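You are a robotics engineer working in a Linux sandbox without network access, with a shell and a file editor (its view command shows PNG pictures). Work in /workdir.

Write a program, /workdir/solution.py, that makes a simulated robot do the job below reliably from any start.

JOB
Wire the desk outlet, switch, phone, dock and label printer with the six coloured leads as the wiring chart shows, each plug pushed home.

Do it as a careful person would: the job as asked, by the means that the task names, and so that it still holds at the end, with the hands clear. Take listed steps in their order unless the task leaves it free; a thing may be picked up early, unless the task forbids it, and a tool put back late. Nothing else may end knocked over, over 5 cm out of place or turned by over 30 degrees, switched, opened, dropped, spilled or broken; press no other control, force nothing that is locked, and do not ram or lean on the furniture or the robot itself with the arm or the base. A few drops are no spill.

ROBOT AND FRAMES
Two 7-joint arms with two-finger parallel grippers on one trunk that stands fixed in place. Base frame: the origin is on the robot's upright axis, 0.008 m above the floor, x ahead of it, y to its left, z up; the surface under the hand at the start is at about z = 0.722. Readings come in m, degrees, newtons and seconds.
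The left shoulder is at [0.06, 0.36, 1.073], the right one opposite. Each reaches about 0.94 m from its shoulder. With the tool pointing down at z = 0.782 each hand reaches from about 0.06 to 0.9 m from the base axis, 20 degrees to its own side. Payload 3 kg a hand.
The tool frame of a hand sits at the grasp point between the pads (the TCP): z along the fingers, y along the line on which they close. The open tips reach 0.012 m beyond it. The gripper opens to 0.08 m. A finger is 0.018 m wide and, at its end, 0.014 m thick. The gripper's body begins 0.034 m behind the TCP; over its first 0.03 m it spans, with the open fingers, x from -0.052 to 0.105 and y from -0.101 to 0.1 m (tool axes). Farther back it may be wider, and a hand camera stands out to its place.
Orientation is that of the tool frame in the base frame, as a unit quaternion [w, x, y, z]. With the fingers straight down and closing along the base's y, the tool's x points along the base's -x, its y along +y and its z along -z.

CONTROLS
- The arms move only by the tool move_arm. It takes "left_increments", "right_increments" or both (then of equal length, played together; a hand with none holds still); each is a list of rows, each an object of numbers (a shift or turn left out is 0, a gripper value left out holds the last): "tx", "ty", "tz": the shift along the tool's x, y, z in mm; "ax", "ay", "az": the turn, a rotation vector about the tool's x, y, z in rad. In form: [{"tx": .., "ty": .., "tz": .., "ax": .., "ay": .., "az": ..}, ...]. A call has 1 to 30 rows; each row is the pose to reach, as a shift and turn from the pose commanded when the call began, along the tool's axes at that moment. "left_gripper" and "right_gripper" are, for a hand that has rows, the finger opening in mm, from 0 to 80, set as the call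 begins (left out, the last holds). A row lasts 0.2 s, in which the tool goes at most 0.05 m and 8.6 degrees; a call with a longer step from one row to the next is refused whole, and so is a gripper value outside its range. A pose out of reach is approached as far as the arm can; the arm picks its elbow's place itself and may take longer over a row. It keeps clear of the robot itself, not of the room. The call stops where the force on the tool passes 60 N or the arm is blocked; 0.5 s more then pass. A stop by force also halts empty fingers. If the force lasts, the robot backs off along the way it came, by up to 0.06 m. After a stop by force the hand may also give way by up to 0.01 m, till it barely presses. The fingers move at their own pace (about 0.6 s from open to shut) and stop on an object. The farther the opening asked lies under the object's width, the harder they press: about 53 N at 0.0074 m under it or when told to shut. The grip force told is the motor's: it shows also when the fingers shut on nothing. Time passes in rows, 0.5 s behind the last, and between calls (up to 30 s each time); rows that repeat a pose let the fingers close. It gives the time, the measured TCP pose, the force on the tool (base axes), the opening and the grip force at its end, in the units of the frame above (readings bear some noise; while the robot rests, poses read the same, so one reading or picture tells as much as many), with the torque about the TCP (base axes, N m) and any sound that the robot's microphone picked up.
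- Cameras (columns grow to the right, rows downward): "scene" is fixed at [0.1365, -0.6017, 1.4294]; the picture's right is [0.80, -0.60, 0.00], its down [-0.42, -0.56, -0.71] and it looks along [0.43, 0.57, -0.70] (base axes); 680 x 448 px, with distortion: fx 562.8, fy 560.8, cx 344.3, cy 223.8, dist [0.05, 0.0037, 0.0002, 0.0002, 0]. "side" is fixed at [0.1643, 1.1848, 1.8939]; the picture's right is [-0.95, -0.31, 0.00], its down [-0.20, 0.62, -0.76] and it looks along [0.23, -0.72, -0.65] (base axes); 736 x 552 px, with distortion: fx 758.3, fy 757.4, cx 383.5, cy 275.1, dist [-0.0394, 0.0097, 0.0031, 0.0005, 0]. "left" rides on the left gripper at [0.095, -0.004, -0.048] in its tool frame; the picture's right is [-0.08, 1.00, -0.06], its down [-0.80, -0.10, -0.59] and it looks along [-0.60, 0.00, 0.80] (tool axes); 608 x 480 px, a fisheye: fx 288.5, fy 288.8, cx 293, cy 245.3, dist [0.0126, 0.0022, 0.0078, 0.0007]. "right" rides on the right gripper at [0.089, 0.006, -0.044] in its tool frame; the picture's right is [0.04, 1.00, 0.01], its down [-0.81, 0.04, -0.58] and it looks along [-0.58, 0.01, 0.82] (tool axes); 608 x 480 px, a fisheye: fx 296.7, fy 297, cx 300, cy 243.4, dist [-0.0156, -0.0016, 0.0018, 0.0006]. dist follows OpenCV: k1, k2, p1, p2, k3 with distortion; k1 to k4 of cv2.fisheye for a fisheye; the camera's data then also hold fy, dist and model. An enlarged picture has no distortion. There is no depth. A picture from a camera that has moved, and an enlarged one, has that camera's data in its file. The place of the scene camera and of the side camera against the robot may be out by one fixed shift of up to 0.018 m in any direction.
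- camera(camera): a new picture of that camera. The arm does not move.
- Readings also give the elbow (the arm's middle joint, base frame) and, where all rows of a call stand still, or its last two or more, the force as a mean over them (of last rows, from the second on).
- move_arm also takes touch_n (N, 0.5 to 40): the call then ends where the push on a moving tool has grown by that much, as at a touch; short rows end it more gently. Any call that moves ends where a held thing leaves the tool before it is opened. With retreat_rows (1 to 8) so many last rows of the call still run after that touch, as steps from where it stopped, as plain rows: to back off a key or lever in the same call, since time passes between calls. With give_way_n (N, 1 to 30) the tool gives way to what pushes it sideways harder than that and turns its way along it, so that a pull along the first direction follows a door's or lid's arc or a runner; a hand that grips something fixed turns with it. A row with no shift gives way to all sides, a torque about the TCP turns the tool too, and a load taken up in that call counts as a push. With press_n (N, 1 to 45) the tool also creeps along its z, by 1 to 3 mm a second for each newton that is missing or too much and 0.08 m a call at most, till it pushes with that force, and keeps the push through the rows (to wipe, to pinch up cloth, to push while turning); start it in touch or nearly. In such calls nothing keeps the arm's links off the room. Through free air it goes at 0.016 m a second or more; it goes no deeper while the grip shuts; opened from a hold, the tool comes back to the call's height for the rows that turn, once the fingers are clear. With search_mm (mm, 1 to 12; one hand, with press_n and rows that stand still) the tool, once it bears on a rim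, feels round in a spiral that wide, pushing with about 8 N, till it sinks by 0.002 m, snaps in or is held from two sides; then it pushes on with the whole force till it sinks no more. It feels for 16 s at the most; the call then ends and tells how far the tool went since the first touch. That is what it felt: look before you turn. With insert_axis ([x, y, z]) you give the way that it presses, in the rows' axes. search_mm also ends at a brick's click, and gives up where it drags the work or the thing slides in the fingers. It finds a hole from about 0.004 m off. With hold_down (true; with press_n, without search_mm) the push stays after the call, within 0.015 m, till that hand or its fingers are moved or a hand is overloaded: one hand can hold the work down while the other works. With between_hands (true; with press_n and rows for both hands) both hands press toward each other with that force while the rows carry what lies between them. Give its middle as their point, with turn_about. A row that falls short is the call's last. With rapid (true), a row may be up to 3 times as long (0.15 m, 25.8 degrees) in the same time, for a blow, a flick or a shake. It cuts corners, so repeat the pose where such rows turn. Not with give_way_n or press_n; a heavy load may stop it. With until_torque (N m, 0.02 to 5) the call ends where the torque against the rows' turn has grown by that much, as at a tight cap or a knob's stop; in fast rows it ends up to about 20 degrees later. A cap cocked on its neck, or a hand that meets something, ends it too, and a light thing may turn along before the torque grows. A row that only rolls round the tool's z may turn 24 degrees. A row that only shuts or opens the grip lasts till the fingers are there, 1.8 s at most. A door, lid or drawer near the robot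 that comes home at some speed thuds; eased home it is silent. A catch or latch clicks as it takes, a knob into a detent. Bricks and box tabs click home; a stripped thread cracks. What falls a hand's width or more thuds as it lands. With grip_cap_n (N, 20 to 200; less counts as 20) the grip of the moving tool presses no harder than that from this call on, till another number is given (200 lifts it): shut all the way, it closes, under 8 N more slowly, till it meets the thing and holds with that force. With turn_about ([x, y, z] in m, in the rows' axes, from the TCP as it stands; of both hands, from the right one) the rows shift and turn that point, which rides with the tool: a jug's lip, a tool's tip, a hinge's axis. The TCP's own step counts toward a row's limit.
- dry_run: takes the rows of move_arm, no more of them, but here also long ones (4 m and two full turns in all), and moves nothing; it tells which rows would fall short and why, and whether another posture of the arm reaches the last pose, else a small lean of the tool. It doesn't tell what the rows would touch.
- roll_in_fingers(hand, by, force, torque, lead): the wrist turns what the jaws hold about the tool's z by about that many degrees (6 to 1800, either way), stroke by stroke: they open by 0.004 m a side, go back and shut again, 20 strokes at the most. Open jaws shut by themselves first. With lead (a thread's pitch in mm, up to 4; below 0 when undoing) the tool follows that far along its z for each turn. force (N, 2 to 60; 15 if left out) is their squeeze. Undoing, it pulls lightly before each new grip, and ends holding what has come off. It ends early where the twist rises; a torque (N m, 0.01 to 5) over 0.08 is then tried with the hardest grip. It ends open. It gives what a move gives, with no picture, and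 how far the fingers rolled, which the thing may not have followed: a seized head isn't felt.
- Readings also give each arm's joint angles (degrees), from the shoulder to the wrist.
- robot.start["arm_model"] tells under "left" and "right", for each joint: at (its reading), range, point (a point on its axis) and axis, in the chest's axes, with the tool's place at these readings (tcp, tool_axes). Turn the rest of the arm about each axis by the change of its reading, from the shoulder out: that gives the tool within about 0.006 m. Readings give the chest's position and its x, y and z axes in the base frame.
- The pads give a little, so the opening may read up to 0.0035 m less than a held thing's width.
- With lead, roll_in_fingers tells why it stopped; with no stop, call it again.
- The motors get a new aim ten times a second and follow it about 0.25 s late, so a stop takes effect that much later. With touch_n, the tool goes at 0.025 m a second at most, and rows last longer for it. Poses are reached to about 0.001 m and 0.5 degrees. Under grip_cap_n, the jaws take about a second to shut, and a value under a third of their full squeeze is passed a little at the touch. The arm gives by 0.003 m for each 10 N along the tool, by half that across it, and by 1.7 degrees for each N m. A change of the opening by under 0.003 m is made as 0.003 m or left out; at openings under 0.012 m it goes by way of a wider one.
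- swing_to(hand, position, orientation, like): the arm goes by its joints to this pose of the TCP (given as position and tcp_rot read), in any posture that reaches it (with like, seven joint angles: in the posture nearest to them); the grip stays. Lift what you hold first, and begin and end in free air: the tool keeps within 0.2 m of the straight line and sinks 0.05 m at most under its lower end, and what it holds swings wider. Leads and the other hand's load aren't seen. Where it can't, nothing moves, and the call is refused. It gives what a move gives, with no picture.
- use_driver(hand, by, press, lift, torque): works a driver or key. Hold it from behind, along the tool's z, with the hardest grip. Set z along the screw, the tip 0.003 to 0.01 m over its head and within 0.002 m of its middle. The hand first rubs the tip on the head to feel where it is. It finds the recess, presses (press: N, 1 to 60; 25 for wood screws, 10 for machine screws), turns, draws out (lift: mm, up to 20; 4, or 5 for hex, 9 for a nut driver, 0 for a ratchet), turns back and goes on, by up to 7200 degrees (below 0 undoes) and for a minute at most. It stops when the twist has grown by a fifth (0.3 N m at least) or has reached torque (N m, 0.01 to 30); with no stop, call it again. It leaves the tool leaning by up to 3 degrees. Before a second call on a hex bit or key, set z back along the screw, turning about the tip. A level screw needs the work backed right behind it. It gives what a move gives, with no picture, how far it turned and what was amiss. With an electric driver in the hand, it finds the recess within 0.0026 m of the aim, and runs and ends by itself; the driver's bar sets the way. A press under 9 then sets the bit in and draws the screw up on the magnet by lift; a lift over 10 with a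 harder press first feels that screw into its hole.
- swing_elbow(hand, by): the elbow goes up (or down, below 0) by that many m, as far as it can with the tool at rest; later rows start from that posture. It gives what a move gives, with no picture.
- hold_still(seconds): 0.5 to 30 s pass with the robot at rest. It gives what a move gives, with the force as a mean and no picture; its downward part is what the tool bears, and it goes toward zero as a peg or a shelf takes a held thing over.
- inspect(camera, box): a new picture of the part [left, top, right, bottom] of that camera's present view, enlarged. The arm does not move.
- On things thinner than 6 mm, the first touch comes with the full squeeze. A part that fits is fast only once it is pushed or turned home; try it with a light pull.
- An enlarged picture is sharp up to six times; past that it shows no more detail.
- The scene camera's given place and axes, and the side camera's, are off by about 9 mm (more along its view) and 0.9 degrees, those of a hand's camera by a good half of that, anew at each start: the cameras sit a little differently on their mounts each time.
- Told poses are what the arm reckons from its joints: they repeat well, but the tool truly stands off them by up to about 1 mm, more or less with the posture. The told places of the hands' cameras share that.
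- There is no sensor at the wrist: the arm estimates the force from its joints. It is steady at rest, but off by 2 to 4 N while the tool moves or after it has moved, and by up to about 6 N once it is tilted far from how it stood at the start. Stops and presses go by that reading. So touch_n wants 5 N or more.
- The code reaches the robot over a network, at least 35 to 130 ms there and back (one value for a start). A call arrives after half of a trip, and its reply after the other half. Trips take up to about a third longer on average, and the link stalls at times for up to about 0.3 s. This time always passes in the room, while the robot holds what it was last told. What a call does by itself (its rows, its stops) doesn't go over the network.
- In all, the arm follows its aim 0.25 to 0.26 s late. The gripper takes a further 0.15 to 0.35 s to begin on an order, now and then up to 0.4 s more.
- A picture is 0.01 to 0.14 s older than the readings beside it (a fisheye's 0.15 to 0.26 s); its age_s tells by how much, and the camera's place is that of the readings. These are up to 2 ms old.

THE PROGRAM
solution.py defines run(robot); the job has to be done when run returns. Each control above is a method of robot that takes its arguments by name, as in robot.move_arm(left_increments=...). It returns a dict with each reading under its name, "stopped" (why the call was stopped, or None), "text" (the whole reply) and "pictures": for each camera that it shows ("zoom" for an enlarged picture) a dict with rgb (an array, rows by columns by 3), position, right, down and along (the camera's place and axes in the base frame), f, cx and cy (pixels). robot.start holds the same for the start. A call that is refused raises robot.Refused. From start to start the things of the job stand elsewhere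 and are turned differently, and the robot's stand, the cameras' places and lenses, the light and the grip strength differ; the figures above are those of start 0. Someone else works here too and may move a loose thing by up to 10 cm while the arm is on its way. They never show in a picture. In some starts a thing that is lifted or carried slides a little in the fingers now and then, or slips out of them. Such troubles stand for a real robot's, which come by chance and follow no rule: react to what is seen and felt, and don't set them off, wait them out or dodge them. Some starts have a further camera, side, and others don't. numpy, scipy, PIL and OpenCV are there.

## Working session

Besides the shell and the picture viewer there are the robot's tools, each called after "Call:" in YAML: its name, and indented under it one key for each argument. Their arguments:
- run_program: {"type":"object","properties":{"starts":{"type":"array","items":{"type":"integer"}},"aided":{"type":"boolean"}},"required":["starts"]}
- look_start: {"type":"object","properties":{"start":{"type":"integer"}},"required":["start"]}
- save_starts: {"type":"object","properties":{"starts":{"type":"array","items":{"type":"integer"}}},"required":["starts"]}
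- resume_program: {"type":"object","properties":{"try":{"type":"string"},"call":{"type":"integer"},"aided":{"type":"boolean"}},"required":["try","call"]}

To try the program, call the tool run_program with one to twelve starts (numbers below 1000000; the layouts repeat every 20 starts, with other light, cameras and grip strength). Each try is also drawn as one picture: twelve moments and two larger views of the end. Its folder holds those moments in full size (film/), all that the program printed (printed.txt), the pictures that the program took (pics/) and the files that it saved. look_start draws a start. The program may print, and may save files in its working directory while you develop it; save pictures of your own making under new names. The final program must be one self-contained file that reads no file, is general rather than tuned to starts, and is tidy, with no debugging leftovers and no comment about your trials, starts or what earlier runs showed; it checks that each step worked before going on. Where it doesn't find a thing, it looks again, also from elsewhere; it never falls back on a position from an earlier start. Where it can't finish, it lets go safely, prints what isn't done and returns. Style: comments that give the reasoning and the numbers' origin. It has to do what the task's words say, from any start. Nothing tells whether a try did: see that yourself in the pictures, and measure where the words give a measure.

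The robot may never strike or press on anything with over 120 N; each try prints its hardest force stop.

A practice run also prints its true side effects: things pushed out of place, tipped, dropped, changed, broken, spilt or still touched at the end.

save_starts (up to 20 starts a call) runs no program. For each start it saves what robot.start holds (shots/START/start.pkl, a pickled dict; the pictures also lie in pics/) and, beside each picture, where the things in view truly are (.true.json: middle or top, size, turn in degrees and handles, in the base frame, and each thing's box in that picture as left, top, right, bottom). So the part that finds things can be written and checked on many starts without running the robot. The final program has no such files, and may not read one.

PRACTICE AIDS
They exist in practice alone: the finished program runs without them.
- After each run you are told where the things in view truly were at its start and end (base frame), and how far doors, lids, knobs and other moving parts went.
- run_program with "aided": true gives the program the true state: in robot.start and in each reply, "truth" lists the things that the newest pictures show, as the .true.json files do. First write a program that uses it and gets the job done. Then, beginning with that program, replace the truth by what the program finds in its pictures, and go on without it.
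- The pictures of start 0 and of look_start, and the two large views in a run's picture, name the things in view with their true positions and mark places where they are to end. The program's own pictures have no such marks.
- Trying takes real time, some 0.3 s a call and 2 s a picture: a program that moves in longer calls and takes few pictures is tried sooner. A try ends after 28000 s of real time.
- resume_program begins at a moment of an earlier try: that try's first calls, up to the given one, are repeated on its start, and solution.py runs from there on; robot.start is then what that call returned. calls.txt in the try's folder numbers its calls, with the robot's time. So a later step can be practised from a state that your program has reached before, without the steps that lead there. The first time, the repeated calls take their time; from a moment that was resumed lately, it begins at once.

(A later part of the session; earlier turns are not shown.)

```bash
cd /workdir && cat src/n_wiring.py
```

```text
# ------------------------------------------------------------------ watching the work

class Watcher(Desk):
    """Keeps track of the devices, of what is in their sockets and of the loose plugs.

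    An `end` is a lead's socket, as (device name, port index)."""

    def __init__(self, robot):
        super().__init__(robot)
        # For each end that has its plug in it, how far that stands out.
        self.gaps = {}
        # By colour, points of the cords as last seen from above.
        self.threads = {}

    @property
    def colours(self):
        return {end: colour for colour, ends in self.wiring.items() for end in ends}

    def is_home(self, end):
        """A plug that hasn't passed its detent stands out by 2.5 mm and more."""
        return self.gaps.get(end, np.inf) < 1.2 * MM

    def seat(self, end, gap=0.0):
        """The pose of a plug in this socket."""
        return self.devices[end[0]].socket(end[1]) @ Pose([-BODY / 2 * self.scale * MM - gap, 0, 0])

    def seated(self, but=None):
        return [Plug(self.colours[end], 1.0, self.seat(end, gap)) for end, gap in self.gaps.items() if end != but]

    def solids(self, but=None):
        """What the hand must not meet: desk, devices, what stands on them or holds them, seated plugs."""
        boxes = [(self.row, (-600, 400, -1000, 700, -50, 0))]
        for device in self.devices.values():
            width, depth, height = np.array(device.model[:3]) * self.scale
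            boxes.append((device.pose, (0, depth, -width / 2, width / 2, 0, height)))
            boxes.append((device.pose, np.array(EXTRAS.get(device.name, SCREW_TAB)) * self.scale))
        return Boxes(boxes + [(plug.pose, (-18, 13, -8, 8, -7, 7)) for plug in self.seated(but)])

    def nearer_hand(self, *points):
        axes = tool_axes(self.row.yaw, 8)
        return min(self.hands, key=lambda hand: max(hand.stretch(Pose(point, axes)) for point in points))

    def view_from(self, hand, point, radius, distance, yaw, elevation):
        """A picture of a ball round the point; yaw counts from the row's direction."""
        # With the fingers straight down the camera looks 54 degrees down; a lean keeps steep views in its picture.
        lean = min(72 - elevation, 5)
        self.travel(hand, hand.viewpoint(point, distance, self.row.yaw + yaw, elevation, lean), grip=0.08)
        return hand.look(point, radius)

    def measure(self, hand, device):
        """A device's pose as this hand sees it from close by, and what is in its sockets."""
        for _ in range(3):
            front = device.at(0, 0, 42)
            views = [self.view_from(hand, front, 0.088, 0.19, wrap(device.pose.yaw - self.row.yaw) + yaw, 50)
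                     for yaw in (-25, 25)]
            if device.search(views[0], 0.02, 9):
                sightings = [device.sight(view, face) for view in views for face in (device.top, device.front)]
                if all(marks for _, _, marks in sightings[::2]) and device.fit(sightings) < 0.6 * MM:
                    break
            device.pose = Pose([*device.pose.p[:2], self.level], device.pose.R)
            self.locate(hand, device)
        else:
            raise Stuck(f"the {device.name.lower()} could not be measured")
        device.seen_by = hand
        for end in [end for end in self.colours if end[0] == device.name]:
            fits = [fit_plug(views, self.colours[end], self.scale, self.seat(end, gap * MM), (2.5, 0.5, 0.8, 3, 3, 2),
                             bands=(1.5, 1.0, 0.6), nose=False) for gap in (0, 4, 8)]
            score, pose = max(fits, key=lambda fit: fit[0])
            off = self.seat(end).local(pose.p)
            self.gaps.pop(end, None)
            if score > GOOD_FIT and norm(off[1:]) < 4 * MM:
                self.gaps[end] = -off[0]
            trace("gap", end[1], score, off / MM)
        trace("measure", device.name, hand.name, self.row.local(device.pose.p) / MM, wrap(device.pose.yaw - self.row.yaw), views=views, desk=self, name=device.name)

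    def overview(self, yaw, elevation):
        """By colour, what look like loose plugs from above, the likeliest first."""
        # The leads lie within 0.45 m to either side of the row's middle.
        stations = sorted((0.14, -0.14, -0.42), reverse=self.active is self.left)
        middles = [self.row([-0.14, y, 7 * MM]) for y in stations]
        views = [self.view_from(self.nearer_hand(middle), middle, 0.19, 0.33, yaw, elevation) for middle in middles]
        sheets = [Sheet.level(middle, self.row.yaw, 0.36, 0.32, 1.25 * MM) for middle in middles]
        self.threads = {colour: np.concatenate([cord_points(view, sheet, colour) for view, sheet in zip(views, sheets)])
                        for colour in LEADS}
        found = {colour: self.loose_plugs(colour, views, sheets) for colour, ends in self.wiring.items()
                 if not all(end in self.gaps for end in ends)}
        trace("scan", views=views, middles=middles, plugs=[plug for plugs in found.values() for plug in plugs[:3]], desk=self)
        return found

    def loose_plugs(self, colour, views, sheets):
        seated, solids, plugs = self.seated(), self.solids(), []
        guesses = [plug for view, sheet in zip(views, sheets) for plug in guess_plugs(view, sheet, colour, self.scale)
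                   if all(norm(np.cross(other.pose.p - view.pose.p, unit(plug.pose.p - view.pose.p))) > 9 * MM
                          for other in seated if other.colour == colour or colour not in HUES)]
        for plug in sorted(guesses, key=lambda plug: -plug.score):
            apart = all(norm(plug.pose.p - other.pose.p) > 11 * MM for other in plugs)
            if apart and solids.depth_of(plug.pose.p[None]) < 0:
                plugs.append(plug)
        known = [plug for plug in seated + plugs if plug.colour == colour and plug.score > SURE_GUESS]
        if len(known) == 1:
            # A plug that other cords lie across is found at the end of its own cord.
            cord = self.cord_of(known[0])
            if len(cord) > 40:
                plugs.append(Plug(colour, SURE_GUESS, cord[-3]))
        return sorted(plugs, key=lambda plug: -plug.score)

    def cord_of(self, plug):
        return follow_cord(self.threads[plug.colour], cord_start(plug, self.scale, self.level + 7 * MM))

    def left_first(self, one, other):
        """A lead's plugs in the order in which its loop, traced half way from each, runs anticlockwise."""
        way = (one.pose, *self.cord_of(one)[:40], *self.cord_of(other)[39::-1], other.pose)
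        loop = np.array([spot.p for spot in way])
        return (one, other) if np.cross(loop, np.roll(loop, -1, 0))[:, 2].sum() > 0 else (other, one)

    def study(self, hand, point):
        """The loose plugs and all cords round a point, from three close views."""
        one_side, above, other_side = (self.view_from(hand, point, 0.08, 0.23, yaw, elevation)
                                       for yaw, elevation in ((-50, 54), (0, 84), (50, 54)))
        views = [above, one_side, other_side]
        middle, seated, solids = np.r_[point[:2], self.level + 7 * MM], self.seated(), self.solids()
        sheet = Sheet.level(middle, self.row.yaw, 0.19, 0.19, 1.25 * MM)
        plugs = [plug for plug in find_plugs(views, sheet, LEADS, self.scale, self.level)
                 if solids.depth_of(plug.pose.p[None]) < -2 * MM]
        sheet = Sheet.level(middle, self.row.yaw, 0.14, 0.14, MM)
        cords = {colour: points[solids.depth_of(points + 2 * MM * UP) < -3 * MM]
                 for colour, points in carve_cords(views, sheet, plugs + seated, self.scale, self.level).items()}
        trace("study", views=views, plugs=plugs, cords=cords, point=point, desk=self)
        return plugs, cords

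    def clutter(self, plugs, cords):
        return np.concatenate([*cords.values(), *(part for plug in plugs for part in plug_points(plug, self.scale))])

    def free_place(self, end):
        """The pose for a plug on the emptiest patch of desk before a socket."""
        across = self.row.local(self.seat(end).p)[1]
        places = box_points([-0.19, max(across - 0.1, -0.5), 7 * MM], [-0.09, min(across + 0.1, 0.2), 7 * MM], 0.01)
        room = cKDTree(np.concatenate(list(self.threads.values()))).query(self.row(places), 6)[0][:, -1]
        return self.row @ Pose(places[np.argmax(np.minimum(room, 0.035) - 0.1 * abs(places[:, 1] - across))])


# ------------------------------------------------------------------ the wiring

def times_among(plugs, plug):
    return sum(other.colour == plug.colour and norm((other.pose.p - plug.pose.p)[:2]) < 0.015 for other in plugs)


class Wirer(Watcher):
    """Takes the plugs to their sockets, one after the other."""

    def __init__(self, robot):
        super().__init__(robot)
        # The plugs, as they lay, with which something has gone wrong.
        self.setbacks = []
        # Supposed plugs that a closer look didn't find.
        self.phantoms = []
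        # Twelve plugs, with nearly six attempts to spare for each.
        self.attempts = iter(range(80))
        # Cords are drawn straight to the left and to the right by turns.
        self.sides = itertools.cycle((1, -1))

    def back_up(self, device):
        """The phone and the printer slide more easily than a plug goes in, so the rail behind them
        has to hold them: two fingers ease them square against it. True if that had to be done."""
        if not device.model.loose or device.backed_at and np.all(
                abs(device.backed_at.twist_to(device.pose)[[0, 5]]) < [3 * MM, np.radians(2)]):
            return False
        hand = self.nearer_hand(device.pose.p)
        # The phone belongs between switch and dock, the printer beyond the dock.
        beside = (("DOCK", 1), ("SWITCH", -1)) if device.name == "PHONE" else (("DOCK", -1.5), ("DOCK", -1))
        slot = [self.row.local(self.devices[name].at(0, side * (MODELS[name].width + device.model.width + 8) / 2, 0))[1]
                for name, side in beside]
        self.measure(hand, device)
        # Their feet mostly hold them with under 15 N, but can with over 30 N.
        for newtons in (15, 21, 28, 36, 40, 40):
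            before = device.pose
            across = np.clip(self.row.local(device.at(device.model.depth / 2, 0, 0))[1], *slot)
            square = self.row @ Pose([(RAIL - device.model.depth) * self.scale * MM, across, before.p[2] - self.level])
            start, opening = before @ Pose([-8 * MM, 0, 0]), device.model.width * 0.55 * MM
            # A low push doesn't tip the device; at 38 mm the hand still clears plugs that lie on the desk.
            for height in range(38, 70, 5):
                fingers = Pose([-13 * MM, 0, height * MM], tool_axes(0, 24))
                if hand_boxes(start @ fingers, opening).gap_to(self.solids()) > 3 * MM:
                    break
            if self.travel(hand, start @ fingers, grip=opening):
                hand.move(square @ fingers, square @ Pose([6 * MM, 0, 0]) @ fingers,
                          step=40 / newtons * MM, touch_n=newtons, loaded=True)
                trace("pushed", device.name, hand.force)
                front = (hand.pose @ fingers.inverse()).p
                device.pose = Pose([*front[:2], before.p[2]], turn("z", heading(-hand.pose.ahead)))
                hand.move(hand.aim.shifted(-0.01 * device.pose.ahead), step=0.01)
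            self.measure(hand, device)
            left_over = device.pose.twist_to(square)
            if abs(left_over[0]) < 4 * MM and abs(left_over[5]) < np.radians(1.5):
                break
        device.backed_at = device.pose
        return True

    # -------------------------------------------------------------- handling

    def sidle(self, hand, grasp):
        """Get to just over a grasp by way of its entry; False if the fingers met something firm."""
        over = Pose([*grasp.pose.p[:2], grasp.entry.p[2]], grasp.pose.R)
        return (hand.move(grasp.entry @ Pose([0, 0, -0.03]), step=0.01, rest=4, grip=NEARLY_SHUT)
                and hand.move(grasp.entry, over, step=4 * MM, touch_n=9)
                and hand.move(rest=4, grip=grasp.opening))

    def take(self, hand, grasp):
        """Go down from over a grasp and shut; False, with the hand back up, if something was in the way."""
        if grasp.entry and not self.sidle(hand, grasp):
            self.let_go(hand, hand.opening)
            return False
        if not hand.move(grasp.pose, step=4 * MM, rest=2, touch_n=9):
            trace("touched", hand.pose.local(grasp.pose.p) / MM, hand.force)
            if norm(hand.pose.p - grasp.pose.p) > 4 * MM:
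                self.let_go(hand, grasp.opening)
                return False
            hand.move(hand.aim @ Pose([0, 0, -MM]))
        hand.move(rest=3, grip=0.0, loaded=True)
        trace("gripped", hand.opening / MM, grasp.width / MM, hand.force)
        return True

    def let_go(self, hand, opening):
        hand.move(rest=3, grip=opening, loaded=True)
        hand.move(hand.aim @ Pose([0, 0, -0.045]), step=0.01, touch_n=10)

    def pick(self, hand, plug, grasp):
        """Shut the fingers on a plug; gives its pose in the tool's frame, or None if they didn't get to it."""
        if not self.travel(hand, grasp.pose @ Pose([0, 0, -0.04]), grip=grasp.opening):
            return None
        pose = upright(plug, self.scale)[0]
        view = hand.look(pose.p, 0.04)
        score, now = fit_plug([view], plug.colour, self.scale, plug.pose, (2, 2, 0.3, 2, 1, 4))
        moved = pose.local(now.p)
        trace("hover", score, moved / MM, views=[view], plugs=[plug._replace(pose=now, score=score)], desk=self)
        if score < 0.4 or abs(moved[0]) > 4 * MM or abs(moved[1]) > 3 * MM:
            return None
        if not self.take(hand, grasp._replace(pose=grasp.pose.shifted(pose.R[:, 1] * moved[1]))):
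            return None
        return as_gripped(hand.pose, pose)

    def carry(self, hand, goal, *first, via=()):
        """Take what is held through the `first` poses, then over the other plugs and clear of the devices to a pose."""
        solids, start = self.solids(), (hand.aim, *first)[-1]
        if start.p[2] < self.level + 0.05:
            start = start @ Pose([0, 0, -0.02])
        for height in self.level + np.arange(0.06, 0.14, 0.01):
            high = [pose.shifted(UP * max(height - pose.p[2], 0)) for pose in (start, *via, goal)]
            way = [one.nudged(one.twist_to(other) * part)
                   for one, other in zip(high, high[1:]) for part in np.linspace(0, 1, 20)]
            if all(hand_boxes(pose, 0.04).gap_to(solids) > 6 * MM for pose in way):
                break
        return hand.move(*first, start, *high, goal, step=5 * MM, rest=3, touch_n=12)

    def carry_nose_first(self, hand, goal):
        """A loop that a plug has been lifted through clings to its boot while it pulls from the side.
        With the nose turned away from the pull, it slides down the cord instead."""
        side = -np.sign(hand.force @ self.row.R[:, 1])
< truncated lines 261-291 >
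...[:-3] or cord, self.level, solids, np.r_[clutter, self.clutter(plugs, cords)])
        trace("pinch", len(cord), pinch and (pinch.cost, pinch.crowding), cord=cord, pinch=pinch)
        if not (pinch and self.travel(hand, pinch.pose @ Pose([0, 0, -0.04]), grip=pinch.opening)
                and self.take(hand, pinch)):
            return
        if not holds(hand, pinch):
            self.let_go(hand, pinch.opening)
            return
        spot = min(cord, key=lambda spot: norm((spot.p - pinch.pose.p)[:2]))
        away = unit(unit(spot.ahead * [1, 1, 0]) - self.row.ahead)
        hand.move(hand.aim.shifted(0.03 * away + 6 * MM * UP), step=4 * MM, touch_n=10)
        along = heading(-hand.aim.ahead * np.sign(hand.aim.ahead @ spot.ahead))
        overhang = min(norm(spot.p - plug.pose.p), 0.06)
        lead = Pose(pinch.pose([0, 0, 4 * MM]), turn("z", along)) @ Pose([overhang, 0, 0])
        self.put_down(hand, pinch.pose.inverse() @ lead, end)

    def straighten(self, hand, held, end):
        """A kinked or twisted cord keeps its plug on edge, and the desk keeps the hand from rolling so far.
        Drawn taut along the row, nose first, the cord loses its set, and the plug comes to lie anew."""
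        side, across = next(self.sides), self.row.local(hand.aim.p)[1]
        # Along this stretch before the row only leads lie on the desk.
        way = [self.row @ Pose([-0.18, y, 0.05], turn("z", 70 * side)) @ held.inverse()
               for y in np.clip(across + side * np.arange(0.05, 0.42, 0.04), -0.48, 0.28)]
        way = [pose for pose in way if hand.reaches(pose)]
        if way and self.carry(hand, way[0]):
            hand.move(way[-1], step=5 * MM, touch_n=7)
            trace("taut", side, self.row.local(hand.pose.p) / MM, hand.force, hand.opening / MM)
            hand.move(way[0], step=5 * MM, touch_n=12)
        self.put_down(hand, held, end)

    # -------------------------------------------------------------- plugging in

    def present(self, hand, colour, held, end, *first):
        """Bring the held plug's nose before its socket; gives its pose in the hand and its seat as seen there."""
        device, seat = self.devices[end[0]], self.seat(end)
        nose = SHAPES[LEADS[colour]].nose * self.scale * MM
        # Low enough for the camera to look over the plug at the whole mouth.
        eye, gap = held.local(hand.mount.p), nose + 22 * MM
        drop = min((eye[2] - 7 * MM) / (BODY / 2 * MM - eye[0]) * gap - 15 * MM, 0)
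        goal = seat @ Pose([-gap, 0, drop]) @ held.inverse()
        if not (self.carry(hand, goal, *first) or hand.opening > MM and self.carry_nose_first(hand, goal)):
            return None
        view = hand.look(hand.pose(held([0.01, 0, 0.004])), 0.028)
        score, held = fit_held(view, hand.pose, colour, self.scale, held)
        trace("held", score, views=[view], plugs=[Plug(colour, score, hand.pose @ held)], desk=self, tool=hand.pose, held=held)
        mouth = device.sight(view, device.front)[2].get(len(device.across) + end[1])
        if mouth is not None:
            socket = device.socket(end[1])
            eye, ray = socket.local(view.pose.p), view.rays(mouth) @ socket.R
            seat = seat @ Pose((eye - ray * eye[0] / ray[0]) * [0, 1, 1])
            trace("mouth", (eye - ray * eye[0] / ray[0]) / MM)
        if score < 0.3 or hand_boxes(seat @ held.inverse(), hand.opening).gap_to(self.solids(end)) < -MM:
            return None
        # The joints' friction leaves the hand half a millimetre off its aim, which is trimmed on the way.
        trim = np.zeros(3)
        for gap in nose + np.array([9, 5, 2]) * MM:
            if not hand.move(seat @ Pose(trim - [gap, 0, 0]) @ held.inverse(), step=2.5 * MM, rest=3, touch_n=10):
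                break
            trim -= 0.8 * seat.local((hand.pose @ held)([BODY / 2 * MM + nose, 0, 0])) * [0, 1, 1]
        return (held, seat) if seat.local((hand.pose @ held).p)[0] > -nose - 6 * MM else None

    def push_home(self, hand, end, held, seat):
        """Push the plug in; True if it is far enough in to be let go."""
        nose, snaps = SHAPES[LEADS[self.colours[end]]].nose * self.scale * MM, hand.snaps
        mouth = seat @ Pose([BODY / 2 * self.scale * MM, 0, 0])

        def gap():
            return -seat.local((hand.pose @ held).p)[0]

        def push(newtons):
            way = gap() + 2 * newtons * GIVE + 5 * MM
            hand.move(hand.aim.shifted(way * seat.ahead), step=MM, touch_n=newtons, loaded=True)
            trace("push", newtons, seat.local((hand.pose @ held).p) / MM, hand.force @ seat.R, hand.snaps - snaps)
            hand.relax()

        def rock(newtons, degrees=6):
            # A nose that has wedged askew slides on when the plug is rocked about the mouth.
            tilts = degrees * np.array([[0, 0], [1, 0], [-1, 0], [0, 0.5], [0, -0.5], [0, 0]])
            hinged = mouth.inverse() @ hand.aim
            hand.press(newtons, seat.ahead,
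                       *(mouth @ Pose(R=turn("y", pitch) @ turn("z", yaw)) @ hinged for pitch, yaw in tilts))
            trace("rock", newtons, seat.local((hand.pose @ held).p) / MM, hand.force @ seat.R, hand.snaps - snaps)

        # A nose that has found the mouth slides half way in under 10 N; the detent takes up to 42 N.
        push(10)
        if gap() > 0.72 * nose:
            hand.press(20, seat.ahead, search_mm=4)
            trace("search", 20, seat.local((hand.pose @ held).p) / MM, hand.force @ seat.R, hand.snaps - snaps)
            if gap() > nose - 2 * MM:
                return False
        for shove, newtons in ((push, 28), (rock, 30), (push, 40), (rock, 44)):
            # A plug that was in its socket already may not snap again, but its gap is known well.
            if hand.snaps > snaps or end in self.gaps and gap() < 0.6 * MM:
                break
            shove(newtons)
        # The snap comes up to 1.6 mm before the end.
        rock(25, degrees=3)
        return hand.snaps > snaps or gap() < nose / 2

    def plug_in(self, hand, plug, end, grasp, covered):
        """Take a plug to its socket and push it home, or else lay it down again."""
        held = self.pick(hand, plug, grasp)
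        if not held:
            return
        if not holds(hand, grasp):
            on_edge = hand.opening < grasp.width or abs(upright(plug, self.scale)[0].R[2, 1]) > 0.3
            if on_edge and hand.opening > 2 * CORD * MM and end not in self.gaps:
                self.straighten(hand, held, end)
            else:
                self.let_go(hand, grasp.opening)
            return
        # A cord that lies over the nose would be carried along, so the plug first backs out from under it.
        first = [hand.aim.shifted(-0.025 * (hand.aim @ held).ahead * [1, 1, 0] + 3 * MM * UP)] if covered else []
        ready = (held, self.seat(end)) if end in self.gaps else self.present(hand, plug.colour, held, end, *first)
        if ready and self.push_home(hand, end, *ready):
            self.let_go(hand, hand.opening + 9 * MM)
        else:
            self.put_down(hand, held, end)
        self.measure(hand, self.devices[end[0]])

    # -------------------------------------------------------------- the order of work

    def hand_for(self, plug, end):
        """The nearer hand that reaches both a plug and its socket; the other gets a turn after setbacks."""
        poses = [Pose(pose.p, tool_axes(pose.yaw, 15)) for pose in (plug.pose, self.seat(end))]
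        able = sorted((hand for hand in self.hands if all(map(hand.reaches, poses))),
                      key=lambda hand: max(map(hand.stretch, poses)))
        return able[times_among(self.setbacks, plug) // 3 % len(able)] if able else self.nearer_hand(plug.pose.p)

    def choices(self, found):
        """(cost, plug, end) for what could be done next."""
        for end in self.gaps:
            if not self.is_home(end):
                plug = Plug(self.colours[end], 1.0, self.seat(end, self.gaps[end]))
                yield 4 * times_among(self.setbacks, plug) - 5, plug, end
        jobs = []
        for colour, plugs in found.items():
            ends = [end for end in self.wiring[colour] if end not in self.gaps]
            plugs = [plug for plug in plugs if times_among(self.phantoms, plug) < (1 if plug.score < SURE_GUESS else 3)]
            if len(plugs) >= len(ends) == 2:
                # The lead's left plug goes to its left socket, or the cord would be twisted.
                plugs = self.left_first(*plugs[:2])
            jobs += zip(plugs, ends)
        for plug, end in jobs:
            yield self.reluctance(plug, end, [job for job in jobs if job[1] != end]), plug, end

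    def reluctance(self, plug, end, other_jobs):
        """How much speaks against taking this plug next; one setback with it counts 4."""
        seat, ends = self.seat(end), self.wiring[plug.colour]
        last = any(other in self.gaps for other in ends)
        # Plugs that gave trouble or show poorly wait, as do new leads and those whose other plug is hidden.
        cost = 4 * times_among(self.setbacks, plug) + 40 * max(0.62 - plug.score, 0) + 3 * norm(plug.pose.p - seat.p)
        if not last:
            cost += 1 + 4 * all(other.colour != plug.colour for other, _ in other_jobs)
        loop = Pose(np.mean([self.seat(other).p for other in ends], 0), self.row.R)
        for other, its_end in other_jobs:
            x, y, _ = seat.local(other.pose.p)
            # A plug that lies before the socket would end under this one or its cord.
            cost += 4 * ramp(x, -0.16, -0.06) * ramp(abs(y), 0.05, 0.025)
            if other.colour == plug.colour:
                # Of a lead's two plugs that one goes first which needn't pass the other.
                cost += 5 * ramp(y if end == ends[0] else -y, -0.03, 0.01)
            elif last:
                # A lead's loop is some 0.15 m long. Once closed, it hems in a plug under it,
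                # and tethers one that has farther than that to go.
                x, y, _ = loop.local(other.pose.p)
                under = ramp(x, -0.22, -0.18) * ramp(abs(y) - norm(seat.p - loop.p), 0.03, 0.01)
                cost += under * (5 if norm(self.seat(its_end).p - loop.p) > 0.15 else 3.5)
        return cost

    def attempt(self, rough, end):
        """Deal with one plug; False if nothing was touched, so that the overview still holds."""
        device, hand, troubles = self.devices[end[0]], self.hand_for(rough, end), times_among(self.setbacks, rough)
        if device.seen_by is not hand or device.model.loose or end in self.gaps:
            self.measure(hand, device)
        if self.back_up(device) or self.is_home(end):
            return True
        self.setbacks.append(rough)
        plugs, cords = self.study(hand, rough.pose.p)
        last = any(other in self.gaps for other in self.wiring[rough.colour])
        mine = [plug for plug in plugs if plug.colour == rough.colour
                and norm((plug.pose.p - rough.pose.p)[:2]) < (0.045 if last else 0.02)]
        if end in self.gaps:
            mine = [rough._replace(pose=self.seat(end, self.gaps[end]))]
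        if not mine:
            self.phantoms.append(rough)
            if troubles and rough.score >= SURE_GUESS:
                self.draw_out(hand, rough, end, plugs, cords)
            return rough.score >= SURE_GUESS
        plug = min(mine, key=lambda plug: norm(plug.pose.p - rough.pose.p))
        clutter = self.clutter([other for other in plugs if other is not plug], cords)
        pose = upright(plug, self.scale)[0]
        x, y, z = pose.local(clutter).T
        covered = np.sum((x > 0) & (x < 0.028) & (abs(y) < 0.01) & (z > 5 * MM)) > 20
        clutter = clutter[(np.hypot(y, z) > 6 * MM) & (np.hypot(x, y) < 0.05)]
        grasp = plan_grasp(hand, plug, self.scale, self.seat(end), self.solids(end), clutter,
                           by_boot=end in self.gaps and troubles % 2 == 1)
        trace("plan", plug.colour, end, hand.name, self.row.local(plug.pose.p) / MM, covered, plug=plug, grasp=grasp, clutter=clutter, desk=self)
        # Fingers nudge aside what is up to 2 mm in their way. A worse place may clear as other leads go;
        # if it doesn't, ever bolder grasps take turns with drawing the plug out by its cord.
        if grasp and (end in self.gaps or grasp.crowding < (2, 3.5, 1, 5.5, -1)[troubles % 5]):
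            self.plug_in(hand, plug, end, grasp, covered)
        elif troubles and end not in self.gaps:
            self.draw_out(hand, plug, end, plugs, cords)
        else:
            return False
        return True

    def wire(self):
        """Go on till a last look at all devices finds every plug home, or the attempts are used up."""
        for device in self.devices.values():
            self.back_up(device)
        found = None
        for _ in self.attempts:
            if all(map(self.is_home, self.colours)):
                for device in self.devices.values():
                    self.measure(self.nearer_hand(device.pose.p), device)
                if all(map(self.is_home, self.colours)):
                    return
            for yaw, elevation in ((0, 84), (0, 84), (40, 66), (-40, 66), (0, 55)):
                found = found or self.overview(yaw, elevation)
                choices = list(self.choices(found))
                if choices:
                    break
                found = None
            else:
                raise Stuck("a plug was not found")
            _, plug, end = min(choices, key=lambda choice: choice[0])
            trace("CHOSE", plug.colour, end)
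            if self.attempt(plug, end):
                found = None
            trace("RESULT", plug.colour, end, self.is_home(end))

    def stand_clear(self):
        """Set down whatever is still held, and take both hands away from the work."""
        hand = self.active
        if hand.reading[hand.name + "_grip_force"] > 10 and hand.opening > MM:
            hand.move(Pose([*hand.aim.p[:2], self.level + 0.02], hand.aim.R), step=4 * MM, touch_n=8)
            self.let_go(hand, hand.opening + 10 * MM)
        self.park(hand)

    def persist(self, stage):
        """A stage that breaks off, say on a picture from a place that the arm didn't reach, is begun afresh."""
        for _ in range(3):
            try:
                stage()
                return True
            except (Stuck, self.robot.Refused, ValueError, QhullError, cv2.error) as trouble:
                print(f"Broke off: {trouble}.")
                self.stand_clear()
        return False


def run(robot):
    wirer = Wirer(robot)
    if wirer.persist(wirer.survey) and wirer.persist(wirer.wire):
        wirer.stand_clear()
    missing = [f"{name} {port}" for name, model in MODELS.items() for index, (port, _) in enumerate(model.ports)
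               if not wirer.is_home((name, index))]
    print("Not plugged home: " + ", ".join(missing) if missing else "All twelve plugs are home.")
```

```bash
cd /workdir && sed -n 255,300p src/n_wiring.py; cat src/g_grasp.py
```

```text
        return hand.move(*first, start, *high, goal, step=5 * MM, rest=3, touch_n=12)

    def carry_nose_first(self, hand, goal):
        """A loop that a plug has been lifted through clings to its boot while it pulls from the side.
        With the nose turned away from the pull, it slides down the cord instead."""
        side = -np.sign(hand.force @ self.row.R[:, 1])
        onward, turned = side * self.row.R[:, 1], turn("z", 60 * side) @ goal.R
        trace("nosefirst", side, hand.force)
        return self.carry(hand, goal, hand.aim.shifted(-0.015 * onward),
                          via=[Pose(hand.aim.p - 0.015 * onward, turned),
                               Pose(goal.p + 0.04 * onward - 0.03 * self.row.ahead, turned)])

    def put_down(self, hand, held, end):
        """Lay what is held on a free patch of the desk."""
        if hand.opening > MM:
            # The plug is to point at the devices, as far as the wrist allows.
            wrist = heading(-hand.aim.ahead) - wrap((hand.aim @ held).yaw - self.row.yaw)
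            place = self.free_place(end) @ Pose(R=turn("z", np.clip(wrist, -90, 90) - wrist))
            goal = place @ held.inverse()
            goal.p[2] = max(goal.p[2], self.level + TIPS + 4 * MM)
            if not self.carry(hand, goal, hand.aim.shifted(-0.02 * self.row.ahead)):
                # A cord may have come taut, which a way down toward the sockets slackens.
                height = max(hand.aim.p[2] - self.level - 0.02, 0)
                hand.move(hand.aim.shifted(height * (self.row.ahead - UP)), step=4 * MM, touch_n=12)
        self.let_go(hand, hand.opening + 10 * MM)

    def draw_out(self, hand, plug, end, plugs, cords):
        """Pull a plug that the fingers can't get at into the open by its cord."""
        clutter, solids = self.clutter(plugs, cords), self.solids()
        cord = follow_cord(cords[plug.colour], cord_start(plug, self.scale))
        if len(cord) < 4:
            return
        pinch = plan_pinch(hand, cord, self.level, solids, clutter)
        if not pinch or pinch.crowding > 1.5:
            plugs, cords = self.study(hand, cord[-1]([0.03, 0, 0]))
            cord += follow_cord(cords[plug.colour], cord[-1])[1:]
            pinch = plan_pinch(hand, cord[:-3] or cord, self.level, solids, np.r_[clutter, self.clutter(plugs, cords)])
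        trace("pinch", len(cord), pinch and (pinch.cost, pinch.crowding), cord=cord, pinch=pinch)
        if not (pinch and self.travel(hand, pinch.pose @ Pose([0, 0, -0.04]), grip=pinch.opening)
                and self.take(hand, pinch)):
            return
        if not holds(hand, pinch):
            self.let_go(hand, pinch.opening)
            return
        spot = min(cord, key=lambda spot: norm((spot.p - pinch.pose.p)[:2]))
        away = unit(unit(spot.ahead * [1, 1, 0]) - self.row.ahead)


# ------------------------------------------------------------------ choosing a grasp

class Boxes:
    """A set of boxes, each given by a frame and its (x, x, y, y, z, z) bounds in mm."""

    def __init__(self, framed_bounds):
        frames, bounds = zip(*framed_bounds)
        bounds = np.reshape(bounds, (-1, 3, 2)) * MM
        self.middles = np.array([frame(middle) for frame, middle in zip(frames, bounds.mean(2))])
        self.axes, self.halves = np.array([frame.R.T for frame in frames]), np.ptp(bounds, axis=2) / 2

    def gap_to(self, other):
        """The least gap between one of these and one of those, by separating axes; below 0 they overlap."""
        mine, theirs = np.broadcast_arrays(self.axes[:, None], other.axes[None])
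        crossed = np.cross(mine[:, :, :, None], theirs[:, :, None]).reshape(*mine.shape[:2], 9, 3)
        lines = np.concatenate([mine, theirs, unit(crossed + 1e-6)], 2)
        apart = abs(np.einsum("ijkc,ijc->ijk", lines, self.middles[:, None] - other.middles))
        apart -= (abs(lines @ mine.swapaxes(2, 3)) * self.halves[:, None, None]).sum(3)
        apart -= (abs(lines @ theirs.swapaxes(2, 3)) * other.halves[:, None]).sum(3)
        return apart.max(2).min()

    def depth_of(self, points):
        """How deep each point lies in the boxes; below 0 outside."""
        local = np.einsum("iac,nic->nia", self.axes, points[:, None] - self.middles)
        return (self.halves - abs(local)).min(2).max(1)


FINGER_WIDTH, FINGER_THICKNESS, NEARLY_SHUT = 18 * MM, 16.5 * MM, 4 * MM
# Tool frame, mm, with 2 mm to spare: the gripper's body, the box on its far side, the camera, the wrist.
HAND_PARTS = ((-26, 26, -103, 103, -100, -32), (-54, -26, -32, 32, -85, -36), (76, 108, -24, 24, -85, -36),
              (-52, 52, -52, 52, -250, -90))


def hand_boxes(pose, opening):
    """The hand at a pose; the fingers' tips have bevelled corners, and their roots are thicker."""
    pad = opening / 2 / MM
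    fingers = [(-width, width, side * pad, side * (pad + thick), -34, end)
               for width, thick, end in ((6.5, 14, 12.5), (9.5, 15, 10), (11, 24, -10)) for side in (-1, 1)]
    return Boxes((pose, bounds) for bounds in (*HAND_PARTS, *fingers))


def intrusion(pose, opening, clutter):
    """How far, in mm, clutter reaches into the way of fingers that come down and shut."""
    x, y, z = pose.local(clutter).T
    depth = np.minimum.reduce([FINGER_WIDTH / 2 + MM - abs(x), opening / 2 + FINGER_THICKNESS - abs(y),
                               (TIPS - z) / 2])
    # The mean of the deepest dozen, so that a few stray points don't count.
    return np.sort(np.r_[depth[depth > 0], np.zeros(12)])[-12:].mean() / MM


def ways_in(pose, opening, top, clutter):
    """(cost, crowding, entry pose or None) of the ways to a grasp of a thing whose top is this high.

    Besides going straight down, the fingers can come down shut beside a cord that hangs over the
    thing, stop 3 mm over that, and brush the cord aside as they move across and open."""
    crowding = intrusion(pose, opening, clutter)
    yield 1.5 * crowding, crowding, None
    underneath = intrusion(pose, opening, clutter[clutter[:, 2] < top + 3 * MM])
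    for aside in (0, -10, 10, -20, 20) if underneath < crowding - 1.5 else ():
        entry = Pose([*pose([0, aside * MM, 0])[:2], top + 3 * MM + TIPS], pose.R)
        crowding = max(underneath, intrusion(entry, NEARLY_SHUT, clutter))
        yield 1.5 * crowding + 2.5 + abs(aside) / 10, crowding, entry


Grasp = namedtuple("Grasp", "cost crowding entry pose opening width")


def holds(hand, grasp):
    """Whether the fingers are as far apart as they should be. The pads give by about 1 mm; a cord
    caught beside a plug adds 3 mm, a grip over its corners 2 to 4 mm, and its thin way is 2 mm less."""
    return abs(hand.opening + MM - grasp.width) < (1.4 * MM if grasp.width > 2 * CORD * MM else 3 * MM)


def upright(plug, scale):
    """The plug's pose with that face up from which to take it, and the width and height it needs for its socket."""
    shape = SHAPES[LEADS[plug.colour]]
    round_nose = shape.nose_width == shape.nose_height
    # A flat nose needs a broad face up, and the fingers can right it from 53 degrees, whose cotangent is 0.75.
    quarters = max(range(4), key=lambda k: (plug.pose.R @ turn("x", 90 * k))[2, 2]
                   * (0.75 if k % 2 and not round_nose else 1))
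    return plug.pose @ Pose(R=turn("x", 90 * quarters)), *np.roll(shape[:2], quarters * round_nose) * scale * MM


def cheapest(hand, options, width, solids, clutter):
    """Of (cost, tool pose, opening, thing's top), cheapest first, the best that the hand reaches and has room for."""
    def has_room(pose, opening):
        return all(hand_boxes(pose @ Pose([0, 0, -up]), opening).gap_to(solids) > 0.7 * MM for up in (0, 0.02))

    best = None
    for cost, tool, opening, top in options:
        if best and cost >= best.cost:
            break
        for more, crowding, entry in ways_in(tool, opening, top, clutter):
            if ((not best or cost + more < best.cost) and hand.reaches(tool) and has_room(tool, opening)
                    and (not entry or has_room(entry, NEARLY_SHUT))):
                best = Grasp(cost + more, crowding, entry, tool, opening, width)
    return best


def plan_grasp(hand, plug, scale, seat, solids, clutter, by_boot=False):
    """The best grasp of a plug with which the hand is clear both here and with the plug in its seat.

    Shutting fingers turn a plug into line with them, so they may stand somewhat askew to it.
    Fingers that hold the boot bear on the body's back, so that it can't slip when pushed."""
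    pose, width, height = upright(plug, scale)
    yaw, pitch, lying = Rotation.from_matrix(pose.R).as_euler("ZYX", degrees=True)
    holds, backs = [], (-1, 3, 6, 10)
    if by_boot:
        width, backs = (CORD + 1) * MM, [(BODY * scale + FINGER_WIDTH / MM) / 2 + 1.5]
    for lean, back, short in itertools.product((-10, 0, 8, 15, 22, 30), backs, (1.3, 3, 4.7, 6.5)):
        # The finger tips end `short` of the plug's underside.
        grip = Pose([-back * MM, 0, TIPS + (short + abs(lean) / 15) * MM - height / 2], tool_axes(0, lean))
        if hand_boxes(seat @ grip, width + 8 * MM).gap_to(solids) > MM and hand.reaches(seat @ grip):
            cost = abs(lean - 8) / 20 + (back - 4) ** 2 / 40 + 8 * (short * MM / height) ** 2
            holds.append((cost + max(hand.stretch(seat @ grip) - 0.65, 0) * 40, grip))
    # The desk lets the hand roll by 20 degrees; the pads right a plug short of its diagonal, at 41 more.
    rolls = np.clip(lying, -20, 20) * np.array([0, 0.5, 0.75, 1])
    stances = [(abs(askew) / 8 + abs(roll - lying) / 10 + abs(roll) / 40 + 0.5 * (roll != 0) + (6 - room) / 6,
                Pose(pose.p, turn("z", yaw + askew) @ turn("y", pitch) @ turn("x", roll)),
                width + (2 * room + abs(askew) / 3.5 + abs(roll - lying) / 6) * MM)
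               for askew, roll, room in itertools.product((0, -8, 8, -15, 15), rolls, (6, 4.5, 3.5))
               if abs(roll - lying) < 33]
    pairs = sorted(itertools.product(holds, stances), key=lambda pair: pair[0][0] + pair[1][0])
    top = plug.pose(plug_parts(plug.colour, scale)[0])[:, 2].max()
    options = ((cost + more, stance @ grip, opening, top) for (cost, grip), (more, stance, opening) in pairs)
    return cheapest(hand, options, width, solids, clutter)


def plan_pinch(hand, cord, floor, solids, clutter):
    """The best grasp of a cord, given as poses from its plug on: the nearer the plug the better."""
    # Carved from three views, the cord itself comes out about twice as high as wide.
    axis = np.concatenate([spot(np.outer([-6, -3, 0, 3], [MM, 0, 0])) for spot in cord])
    own = cKDTree(axis * [1, 1, 0.5]).query(clutter * [1, 1, 0.5])[0] < 5.5 * MM
    options = [(index / 8 + abs(askew) / 25 + about / 180 + (14 - opening) / 10,
                Pose([*spot.p[:2], max(spot.p[2] - 6 * MM, floor + MM) + TIPS],
                     tool_axes(spot.yaw + 180 + about + askew)),
                (opening + abs(askew) / 3) * MM, spot.p[2] + CORD / 2 * MM)
               for index, spot in enumerate(cord)
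               for askew, about, opening in itertools.product((0, -20, 20, -40, 40), (0, 180), (14, 10))]
    return cheapest(hand, sorted(options, key=lambda option: option[0]), (CORD + 1) * MM, solids, clutter[~own])


def as_gripped(tool, pose):
    """A plug's pose in the tool's frame once the pads have turned it into line and centred it."""
    held = tool.inverse() @ pose
    ahead, between = unit(held.ahead * [1, 0, 1]), held.local([0, 0, 0])[0]
    # The soft pads let it stay rolled by up to 7 degrees.
    left = unit(np.cross(np.clip(held.R[:, 2], [-1, -0.12, -1], [1, 0.12, 1]), ahead))
    pivot = (held.p + between * held.ahead) * [1, 0, 1]
    return Pose(pivot - between * ahead, np.c_[ahead, left, np.cross(ahead, left)])


def fit_held(view, tool, colour, scale, held):
    """The score and the pose, in the tool's frame, of the plug between the fingers.

    One view from behind tells a shift along the plug, or a tilt, less well than the grasp itself
    did. So these are believed only where they fit clearly better, as after a slip."""
    snug = fit_plug([view], colour, scale, tool @ held, (0.3, 1, 1, 5, 0.5, 0.3), bands=(1.0, 0.6, 0.35, 0.25))
    slipped = max((fit_plug([view], colour, scale, tool @ held @ Pose([shift * MM, 0, 0]), (3, 1.5, 3, 6, 8, 0.3),
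                            bands=(1.6, 1.0, 0.6, 0.35, 0.25)) for shift in (-5, 0, 5)), key=lambda fit: fit[0])
    trace("fits", *(a for fit in (snug, slipped) for a in (fit[0], (tool @ held).twist_to(fit[1]) * np.repeat([1000, 57.3], 3))))
    score, pose = slipped if slipped[0] > snug[0] + 0.12 else snug
    held, shape = tool.inverse() @ pose, SHAPES[LEADS[colour]]
    if shape.nose_width == shape.nose_height:
        # A round nose goes in at any roll, so the hand may stay level.
        held = held @ Pose(R=turn("x", np.degrees(np.arctan2(held.R[1, 2], held.R[1, 1]))))
    return score, held
```

```bash
cd /workdir && cat src/a_base.py
```

```text
"""Wire the desk devices with the six leads as the chart shows.

A socket forgives about a millimetre, and the cameras' told places are off by five to ten. So each hand
first calibrates its camera on the print of a screwed-down device, and all later pictures are the hands' own.
The chart is read, and the two loose devices are eased against the rail that has to take the push.
Then, plug by plug: find the loose plugs from above, study one and the cords round it from three sides,
take it, see how it sits in the fingers, push it home and measure the gap that is left.
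Each choice rests on new pictures, so a plug that has slipped, dropped or been moved simply comes up again.
"""
import itertools
from collections import namedtuple
from contextlib import suppress
from functools import lru_cache

import cv2
import numpy as np
from PIL import Image, ImageDraw, ImageFont
from scipy import ndimage
from scipy.optimize import least_squares
from scipy.spatial import ConvexHull, QhullError, cKDTree
from scipy.spatial.transform import Rotation

MM = 0.001
UP = np.array([0.0, 0.0, 1.0])


class Stuck(Exception):
    """A step that the rest depends on could not be done."""


# ------------------------------------------------------------------ geometry

def turn(axis, degrees):
    return Rotation.from_euler(axis, degrees, degrees=True).as_matrix()


def rotvec(matrix):
    return Rotation.from_matrix(matrix).as_rotvec()


def matrix_of(vector):
    return Rotation.from_rotvec(vector).as_matrix()


def norm(vectors):
    return np.linalg.norm(vectors, axis=-1)


def unit(vectors):
    return vectors / (norm(vectors)[..., None] + 1e-12)


def heading(vector):
    return float(np.degrees(np.arctan2(vector[1], vector[0])))


def wrap(degrees):
    return (degrees + 180) % 360 - 180


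class Pose:
    """A frame: origin p, and its axes as the columns of R."""

    def __init__(self, p=(0, 0, 0), R=np.eye(3)):
        self.p, self.R = np.array(p, float), np.array(R, float)

    def __call__(self, points):
        return np.asarray(points) @ self.R.T + self.p

    def __matmul__(self, other):
        return Pose(self(other.p), self.R @ other.R)

    def local(self, points):
        return (np.asarray(points) - self.p) @ self.R

    def inverse(self):
        return Pose(-self.p @ self.R, self.R.T)

    def shifted(self, by):
        return Pose(self.p + by, self.R)

    def nudged(self, twist):
        """Shifted by twist[:3] and turned by twist[3:], both in its own axes."""
        return self @ Pose(twist[:3], matrix_of(twist[3:6]))

    def twist_to(self, other):
        return np.r_[self.local(other.p), rotvec(self.R.T @ other.R)]

    @property
    def ahead(self):
        return self.R[:, 0]

    @property
    def yaw(self):
        return heading(self.ahead)


def nearest_on(path, pose):
    """The pose on a path that is nearest to this one, a radian counting as 0.1 m."""
    weights, spots = np.repeat([1, 0.1], 3), []
    for start, end in zip(path, path[1:]):
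        way, off = start.twist_to(end) * weights, start.twist_to(pose) * weights
        spots.append(start.nudged(way / weights * np.clip(way @ off / (way @ way + 1e-12), 0, 1)))
    return min(spots, key=lambda spot: norm(spot.twist_to(pose) * weights))


def tool_axes(yaw, lean=0.0, roll=0.0):
    """Fingers down, camera looking along yaw; with lean they point ahead."""
    return turn("z", yaw) @ turn("x", roll) @ turn("y", -lean) @ np.diag([-1.0, 1.0, -1.0])


# ------------------------------------------------------------------ pictures

class Sheet:
    """A pixel grid on a plane, centred on a point; sizes in metres."""

    def __init__(self, centre, right, down, width, height, pixel):
        self.centre, self.pixel = np.array(centre, float), pixel
        self.axes = np.array([right, down], float)
        self.shape = (int(height / pixel) | 1, int(width / pixel) | 1)
        self.middle = np.array([self.shape[1] // 2, self.shape[0] // 2])

    @classmethod
    def level(cls, centre, yaw, width, depth, pixel):
        """Seen from above, with the direction yaw pointing up the sheet."""
        R = turn("z", yaw)
        return cls(centre, -R[:, 1], -R[:, 0], width, depth, pixel)

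    def point(self, uv):
        return self.centre + (np.asarray(uv) - self.middle) * self.pixel @ self.axes

    def uv(self, points):
        return (np.asarray(points) - self.centre) @ self.axes.T / self.pixel + self.middle

    def points(self):
        return self.point(np.dstack(np.indices(self.shape)[::-1]))


class View:
    """A picture with its camera; fix is the calibrated error of the mount."""

    def __init__(self, shot, fix=np.zeros(6)):
        self.shot, self.rgb = shot, np.ascontiguousarray(shot["rgb"])
        u, _, vt = np.linalg.svd(np.array([shot["right"], shot["down"], shot["along"]]).T)
        self.told = Pose(shot["position"], u @ vt)
        self.pose = self.told.nudged(fix)
        self.focal = np.array([shot["f"], shot.get("fy", shot["f"])])
        self.centre = np.array([shot["cx"], shot["cy"]])

    def project(self, points):
        q = self.pose.local(points)
        if self.shot.get("model") == "fisheye":
            off = norm(q[..., :2]) + 1e-12
            angle = np.arctan2(off, q[..., 2])
            gain = angle * np.polyval(np.r_[self.shot["dist"][::-1], 1], angle ** 2) / off
        else:
            gain = 1 / np.maximum(q[..., 2], 1e-6)
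        return self.centre + self.focal * q[..., :2] * gain[..., None]

    def rays(self, uv):
        """Directions of pixels; only asked of enlarged pictures, which have no distortion."""
        xy = (np.asarray(uv) - self.centre) / self.focal
        return unit(np.concatenate([xy, np.ones_like(xy[..., :1])], -1)) @ self.pose.R.T

    def shows(self, points, margin=0):
        uv = self.project(points)
        return np.all((uv >= margin) & (uv <= np.array(self.rgb.shape[1::-1]) - 1 - margin), -1)

    def pixel_at(self, point):
        """Size in metres that a pixel has at this point."""
        return self.pose.local(point)[2] / self.focal[0]

    def flatten(self, sheet, image=None, border=cv2.BORDER_REPLICATE):
        """The picture (or a map made from it) as it lies on a sheet."""
        image = (self.rgb if image is None else image).astype(np.float32)
        shrink = sheet.pixel / max(self.pixel_at(sheet.centre), 1e-4)
        if shrink > 1.3:
            image = cv2.GaussianBlur(image, (0, 0), 0.4 * shrink)
        uv = self.project(sheet.points()).astype(np.float32)
        return cv2.remap(image, uv[..., 0], uv[..., 1], cv2.INTER_LINEAR, borderMode=border)


def blur(image, sigma):
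    return cv2.GaussianBlur(image, (0, 0), sigma)


def peak_of(scores):
    """Best score of a map and its place (u, v), to a fraction of a pixel."""
    _, best, _, (u, v) = cv2.minMaxLoc(scores)
    place = np.array([u, v], float)
    for k, (line, i) in enumerate(((scores[v], u), (scores[:, u], v))):
        if 0 < i < len(line) - 1:
            place[k] += 0.5 * (line[i - 1] - line[i + 1]) / (line[i - 1] - 2 * best + line[i + 1] - 1e-9)
    return best, place


# ------------------------------------------------------------------ the arms

# The finger tips meet a surface with the TCP this far from it.
TIPS = 12.5 * MM
# Across the tool the arm gives by this much for each newton.
GIVE = 0.15 * MM


class Hand:
    """One arm, moved by poses in the base frame, and its camera."""

    def __init__(self, robot, name, reading):
        self.robot, self.name, self.reading = robot, name, reading
        self.side = 1 if name == "left" else -1
        self.shoulder = np.array([0.06, 0.36 * self.side, 1.073])
        self.aim, self.aim_samples = self.pose, 1
        self.fix = np.zeros(6)
        self.lens = self.glance()
        self.mount = self.pose.inverse() @ self.lens.told
        self.snaps = 0

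    @property
    def pose(self):
        w, x, y, z = self.reading[self.name + "_tcp_rot"]
        return Pose(self.reading[self.name + "_position"], Rotation.from_quat([x, y, z, w]).as_matrix())

    @property
    def force(self):
        return np.array(self.reading[self.name + "_ft_force"])

    @property
    def tugged(self):
        """In free air the force reads up to about 6 N."""
        return norm(self.force) > 7.5

    @property
    def opening(self):
        return self.reading[self.name + "_opening"]

    @property
    def twisted(self):
        """Round trips of the tool near the shoulder wind up the upper arm and the forearm, which
        in plain postures are turned by under 50 degrees, till the joints meet their ends."""
        upper_arm, _, forearm = self.reading[self.name + "_joint angles"][2:5]
        return abs(upper_arm) > 60 or abs(forearm) > 90

    def swing(self, goal):
        """Go by the joints to a pose in free air, with the elbow on top and nothing twisted."""
        with suppress(self.robot.Refused):
            self.reading = self.robot.swing_to(hand=self.name, position=goal.p.tolist(), like=[0, 0, 0, 130, 0, 50, 0],
                                               orientation=np.roll(Rotation.from_matrix(goal.R).as_quat(), 1).tolist())
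            self.aim, self.aim_samples = self.pose, 0

    def move(self, *goals, step=0.04, rest=0, grip=None, loaded=False, **options):
        """Go through the goals in rows of `step`; False if stopped or short of reach.

        `loaded` says that the tool may end up pressing on something."""
        path, last = [], self.aim
        for goal in goals:
            twist = last.twist_to(goal)
            degrees_per_row = min(7.5, 2 + 200 * step)
            rows = int(np.ceil(max(norm(twist[:3]) / step, np.degrees(norm(twist[3:])) / degrees_per_row, 1)))
            path += [last.nudged(twist * (k + 1) / rows) for k in range(rows)]
            last = goal
        path += [last] * rest
        if grip is not None:
            options[self.name + "_gripper"] = float(grip / MM)
        if self.tugged and not loaded:
            options.setdefault("touch_n", 12)
        # 22 rows of 7.5 degrees keep the rotation vectors of a call under half a turn.
        touch, first_force = options.get("touch_n"), self.force
        for k in range(0, len(path), 22):
            if touch:
                # Each call counts its touch from the force at its own start.
                options["touch_n"] = float(max(touch - max(norm(self.force - first_force) - 3, 0), 5))
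            if not self._play(path[k:k + 22], options, loaded):
                return False
        return True

    def _play(self, path, options, loaded):
        twists = [self.aim.twist_to(pose) / [MM, MM, MM, 1, 1, 1] for pose in path]
        rows = [dict(zip(("tx", "ty", "tz", "ax", "ay", "az"), map(float, twist))) for twist in twists]
        self.reading = self.robot.move_arm(**{self.name + "_increments": rows}, **options)
        text = self.reading["text"]
        self.snaps += any(line.startswith("heard") and "snap" in line for line in text.splitlines())
        miss = path[-1].twist_to(self.pose)
        if "on the row's line" in text:
            self.aim, self.aim_samples = nearest_on([self.aim, *path], self.pose), 1
            return False
        if self.reading["stopped"] or "out of reach" in text:
            self.aim, self.aim_samples = self.pose, 0
            return False
        self.aim = path[-1]
        if not loaded:
            # Rows count from the commanded pose, which isn't told. Joint friction scatters the
            # readings round it by half a millimetre, so their running mean recovers it.
            self.aim_samples = 1 if norm(miss[:3]) > 3 * MM else min(self.aim_samples + 1, 12)
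            self.aim = self.aim.nudged(miss / self.aim_samples)
        return True

    def press(self, newtons, direction, *goals, **options):
        """Go through the goals while pushing steadily in a direction across the tool, then ease off."""
        self.move(*goals, step=MM, rest=3, loaded=True, press_n=newtons,
                  insert_axis=list(direction @ self.aim.R), **options)
        self.aim, self.aim_samples = Pose(self.pose.p - GIVE * self.force, self.aim.R), 0
        self.relax()

    def relax(self):
        """Aim at where the tool is, so that it stops pushing."""
        self.move(Pose(self.pose.p, self.aim.R), loaded=True)

    def glance(self):
        return View(self.robot.camera(camera=self.name)["pictures"][self.name], self.fix)

    def look(self, point, radius):
        """An enlarged picture of a ball round the point."""
        self.lens.pose = (self.pose @ self.mount).nudged(self.fix)
        size = np.array(self.lens.rgb.shape[1::-1])
        half = min(self.lens.focal[0] * np.arctan2(radius, norm(point - self.lens.pose.p)), size.min() / 2)
        middle = np.clip(self.lens.project(point), half, size - half)
        box = [int(round(edge)) for edge in np.r_[middle - half, middle + half]]
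        return View(self.robot.inspect(camera=self.name, box=box)["pictures"]["zoom"], self.fix)

    def stretch(self, pose):
        """Shoulder to wrist, 0.72 m at most; the wrist lies 0.21 m up the tool and 0.088 m off its axis."""
        x, y, z = pose.local(self.shoulder)
        return np.hypot(z + 0.21, np.hypot(x, y) - 0.088)

    def bearing(self, point):
        return heading(point - self.shoulder)

    def reaches(self, pose):
        """The wrist turns up to 119 degrees to the left of the arm's bearing, and farther to the right."""
        return self.stretch(pose) < 0.705 and -120 < wrap(heading(-pose.ahead) - self.bearing(pose.p)) < 105

    def viewpoint(self, point, distance, yaw, elevation, lean, roll=0.0):
        """The tool pose that has the camera look at a point from so far and, as reach allows, so steeply."""
        yaw = min(yaw, self.bearing(point) + 100)
        R, sight = tool_axes(yaw, lean, roll), (turn("z", yaw) @ turn("y", elevation))[:, 0]
        hinge = unit(np.cross(point - self.shoulder, UP))
        for tipped in np.radians(range(0, 37, 3)):
            pose = Pose(point, matrix_of(hinge * tipped)) @ Pose(-distance * sight - R @ self.mount.p, R)
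            if self.stretch(pose) < 0.69:
                break
        return pose
```

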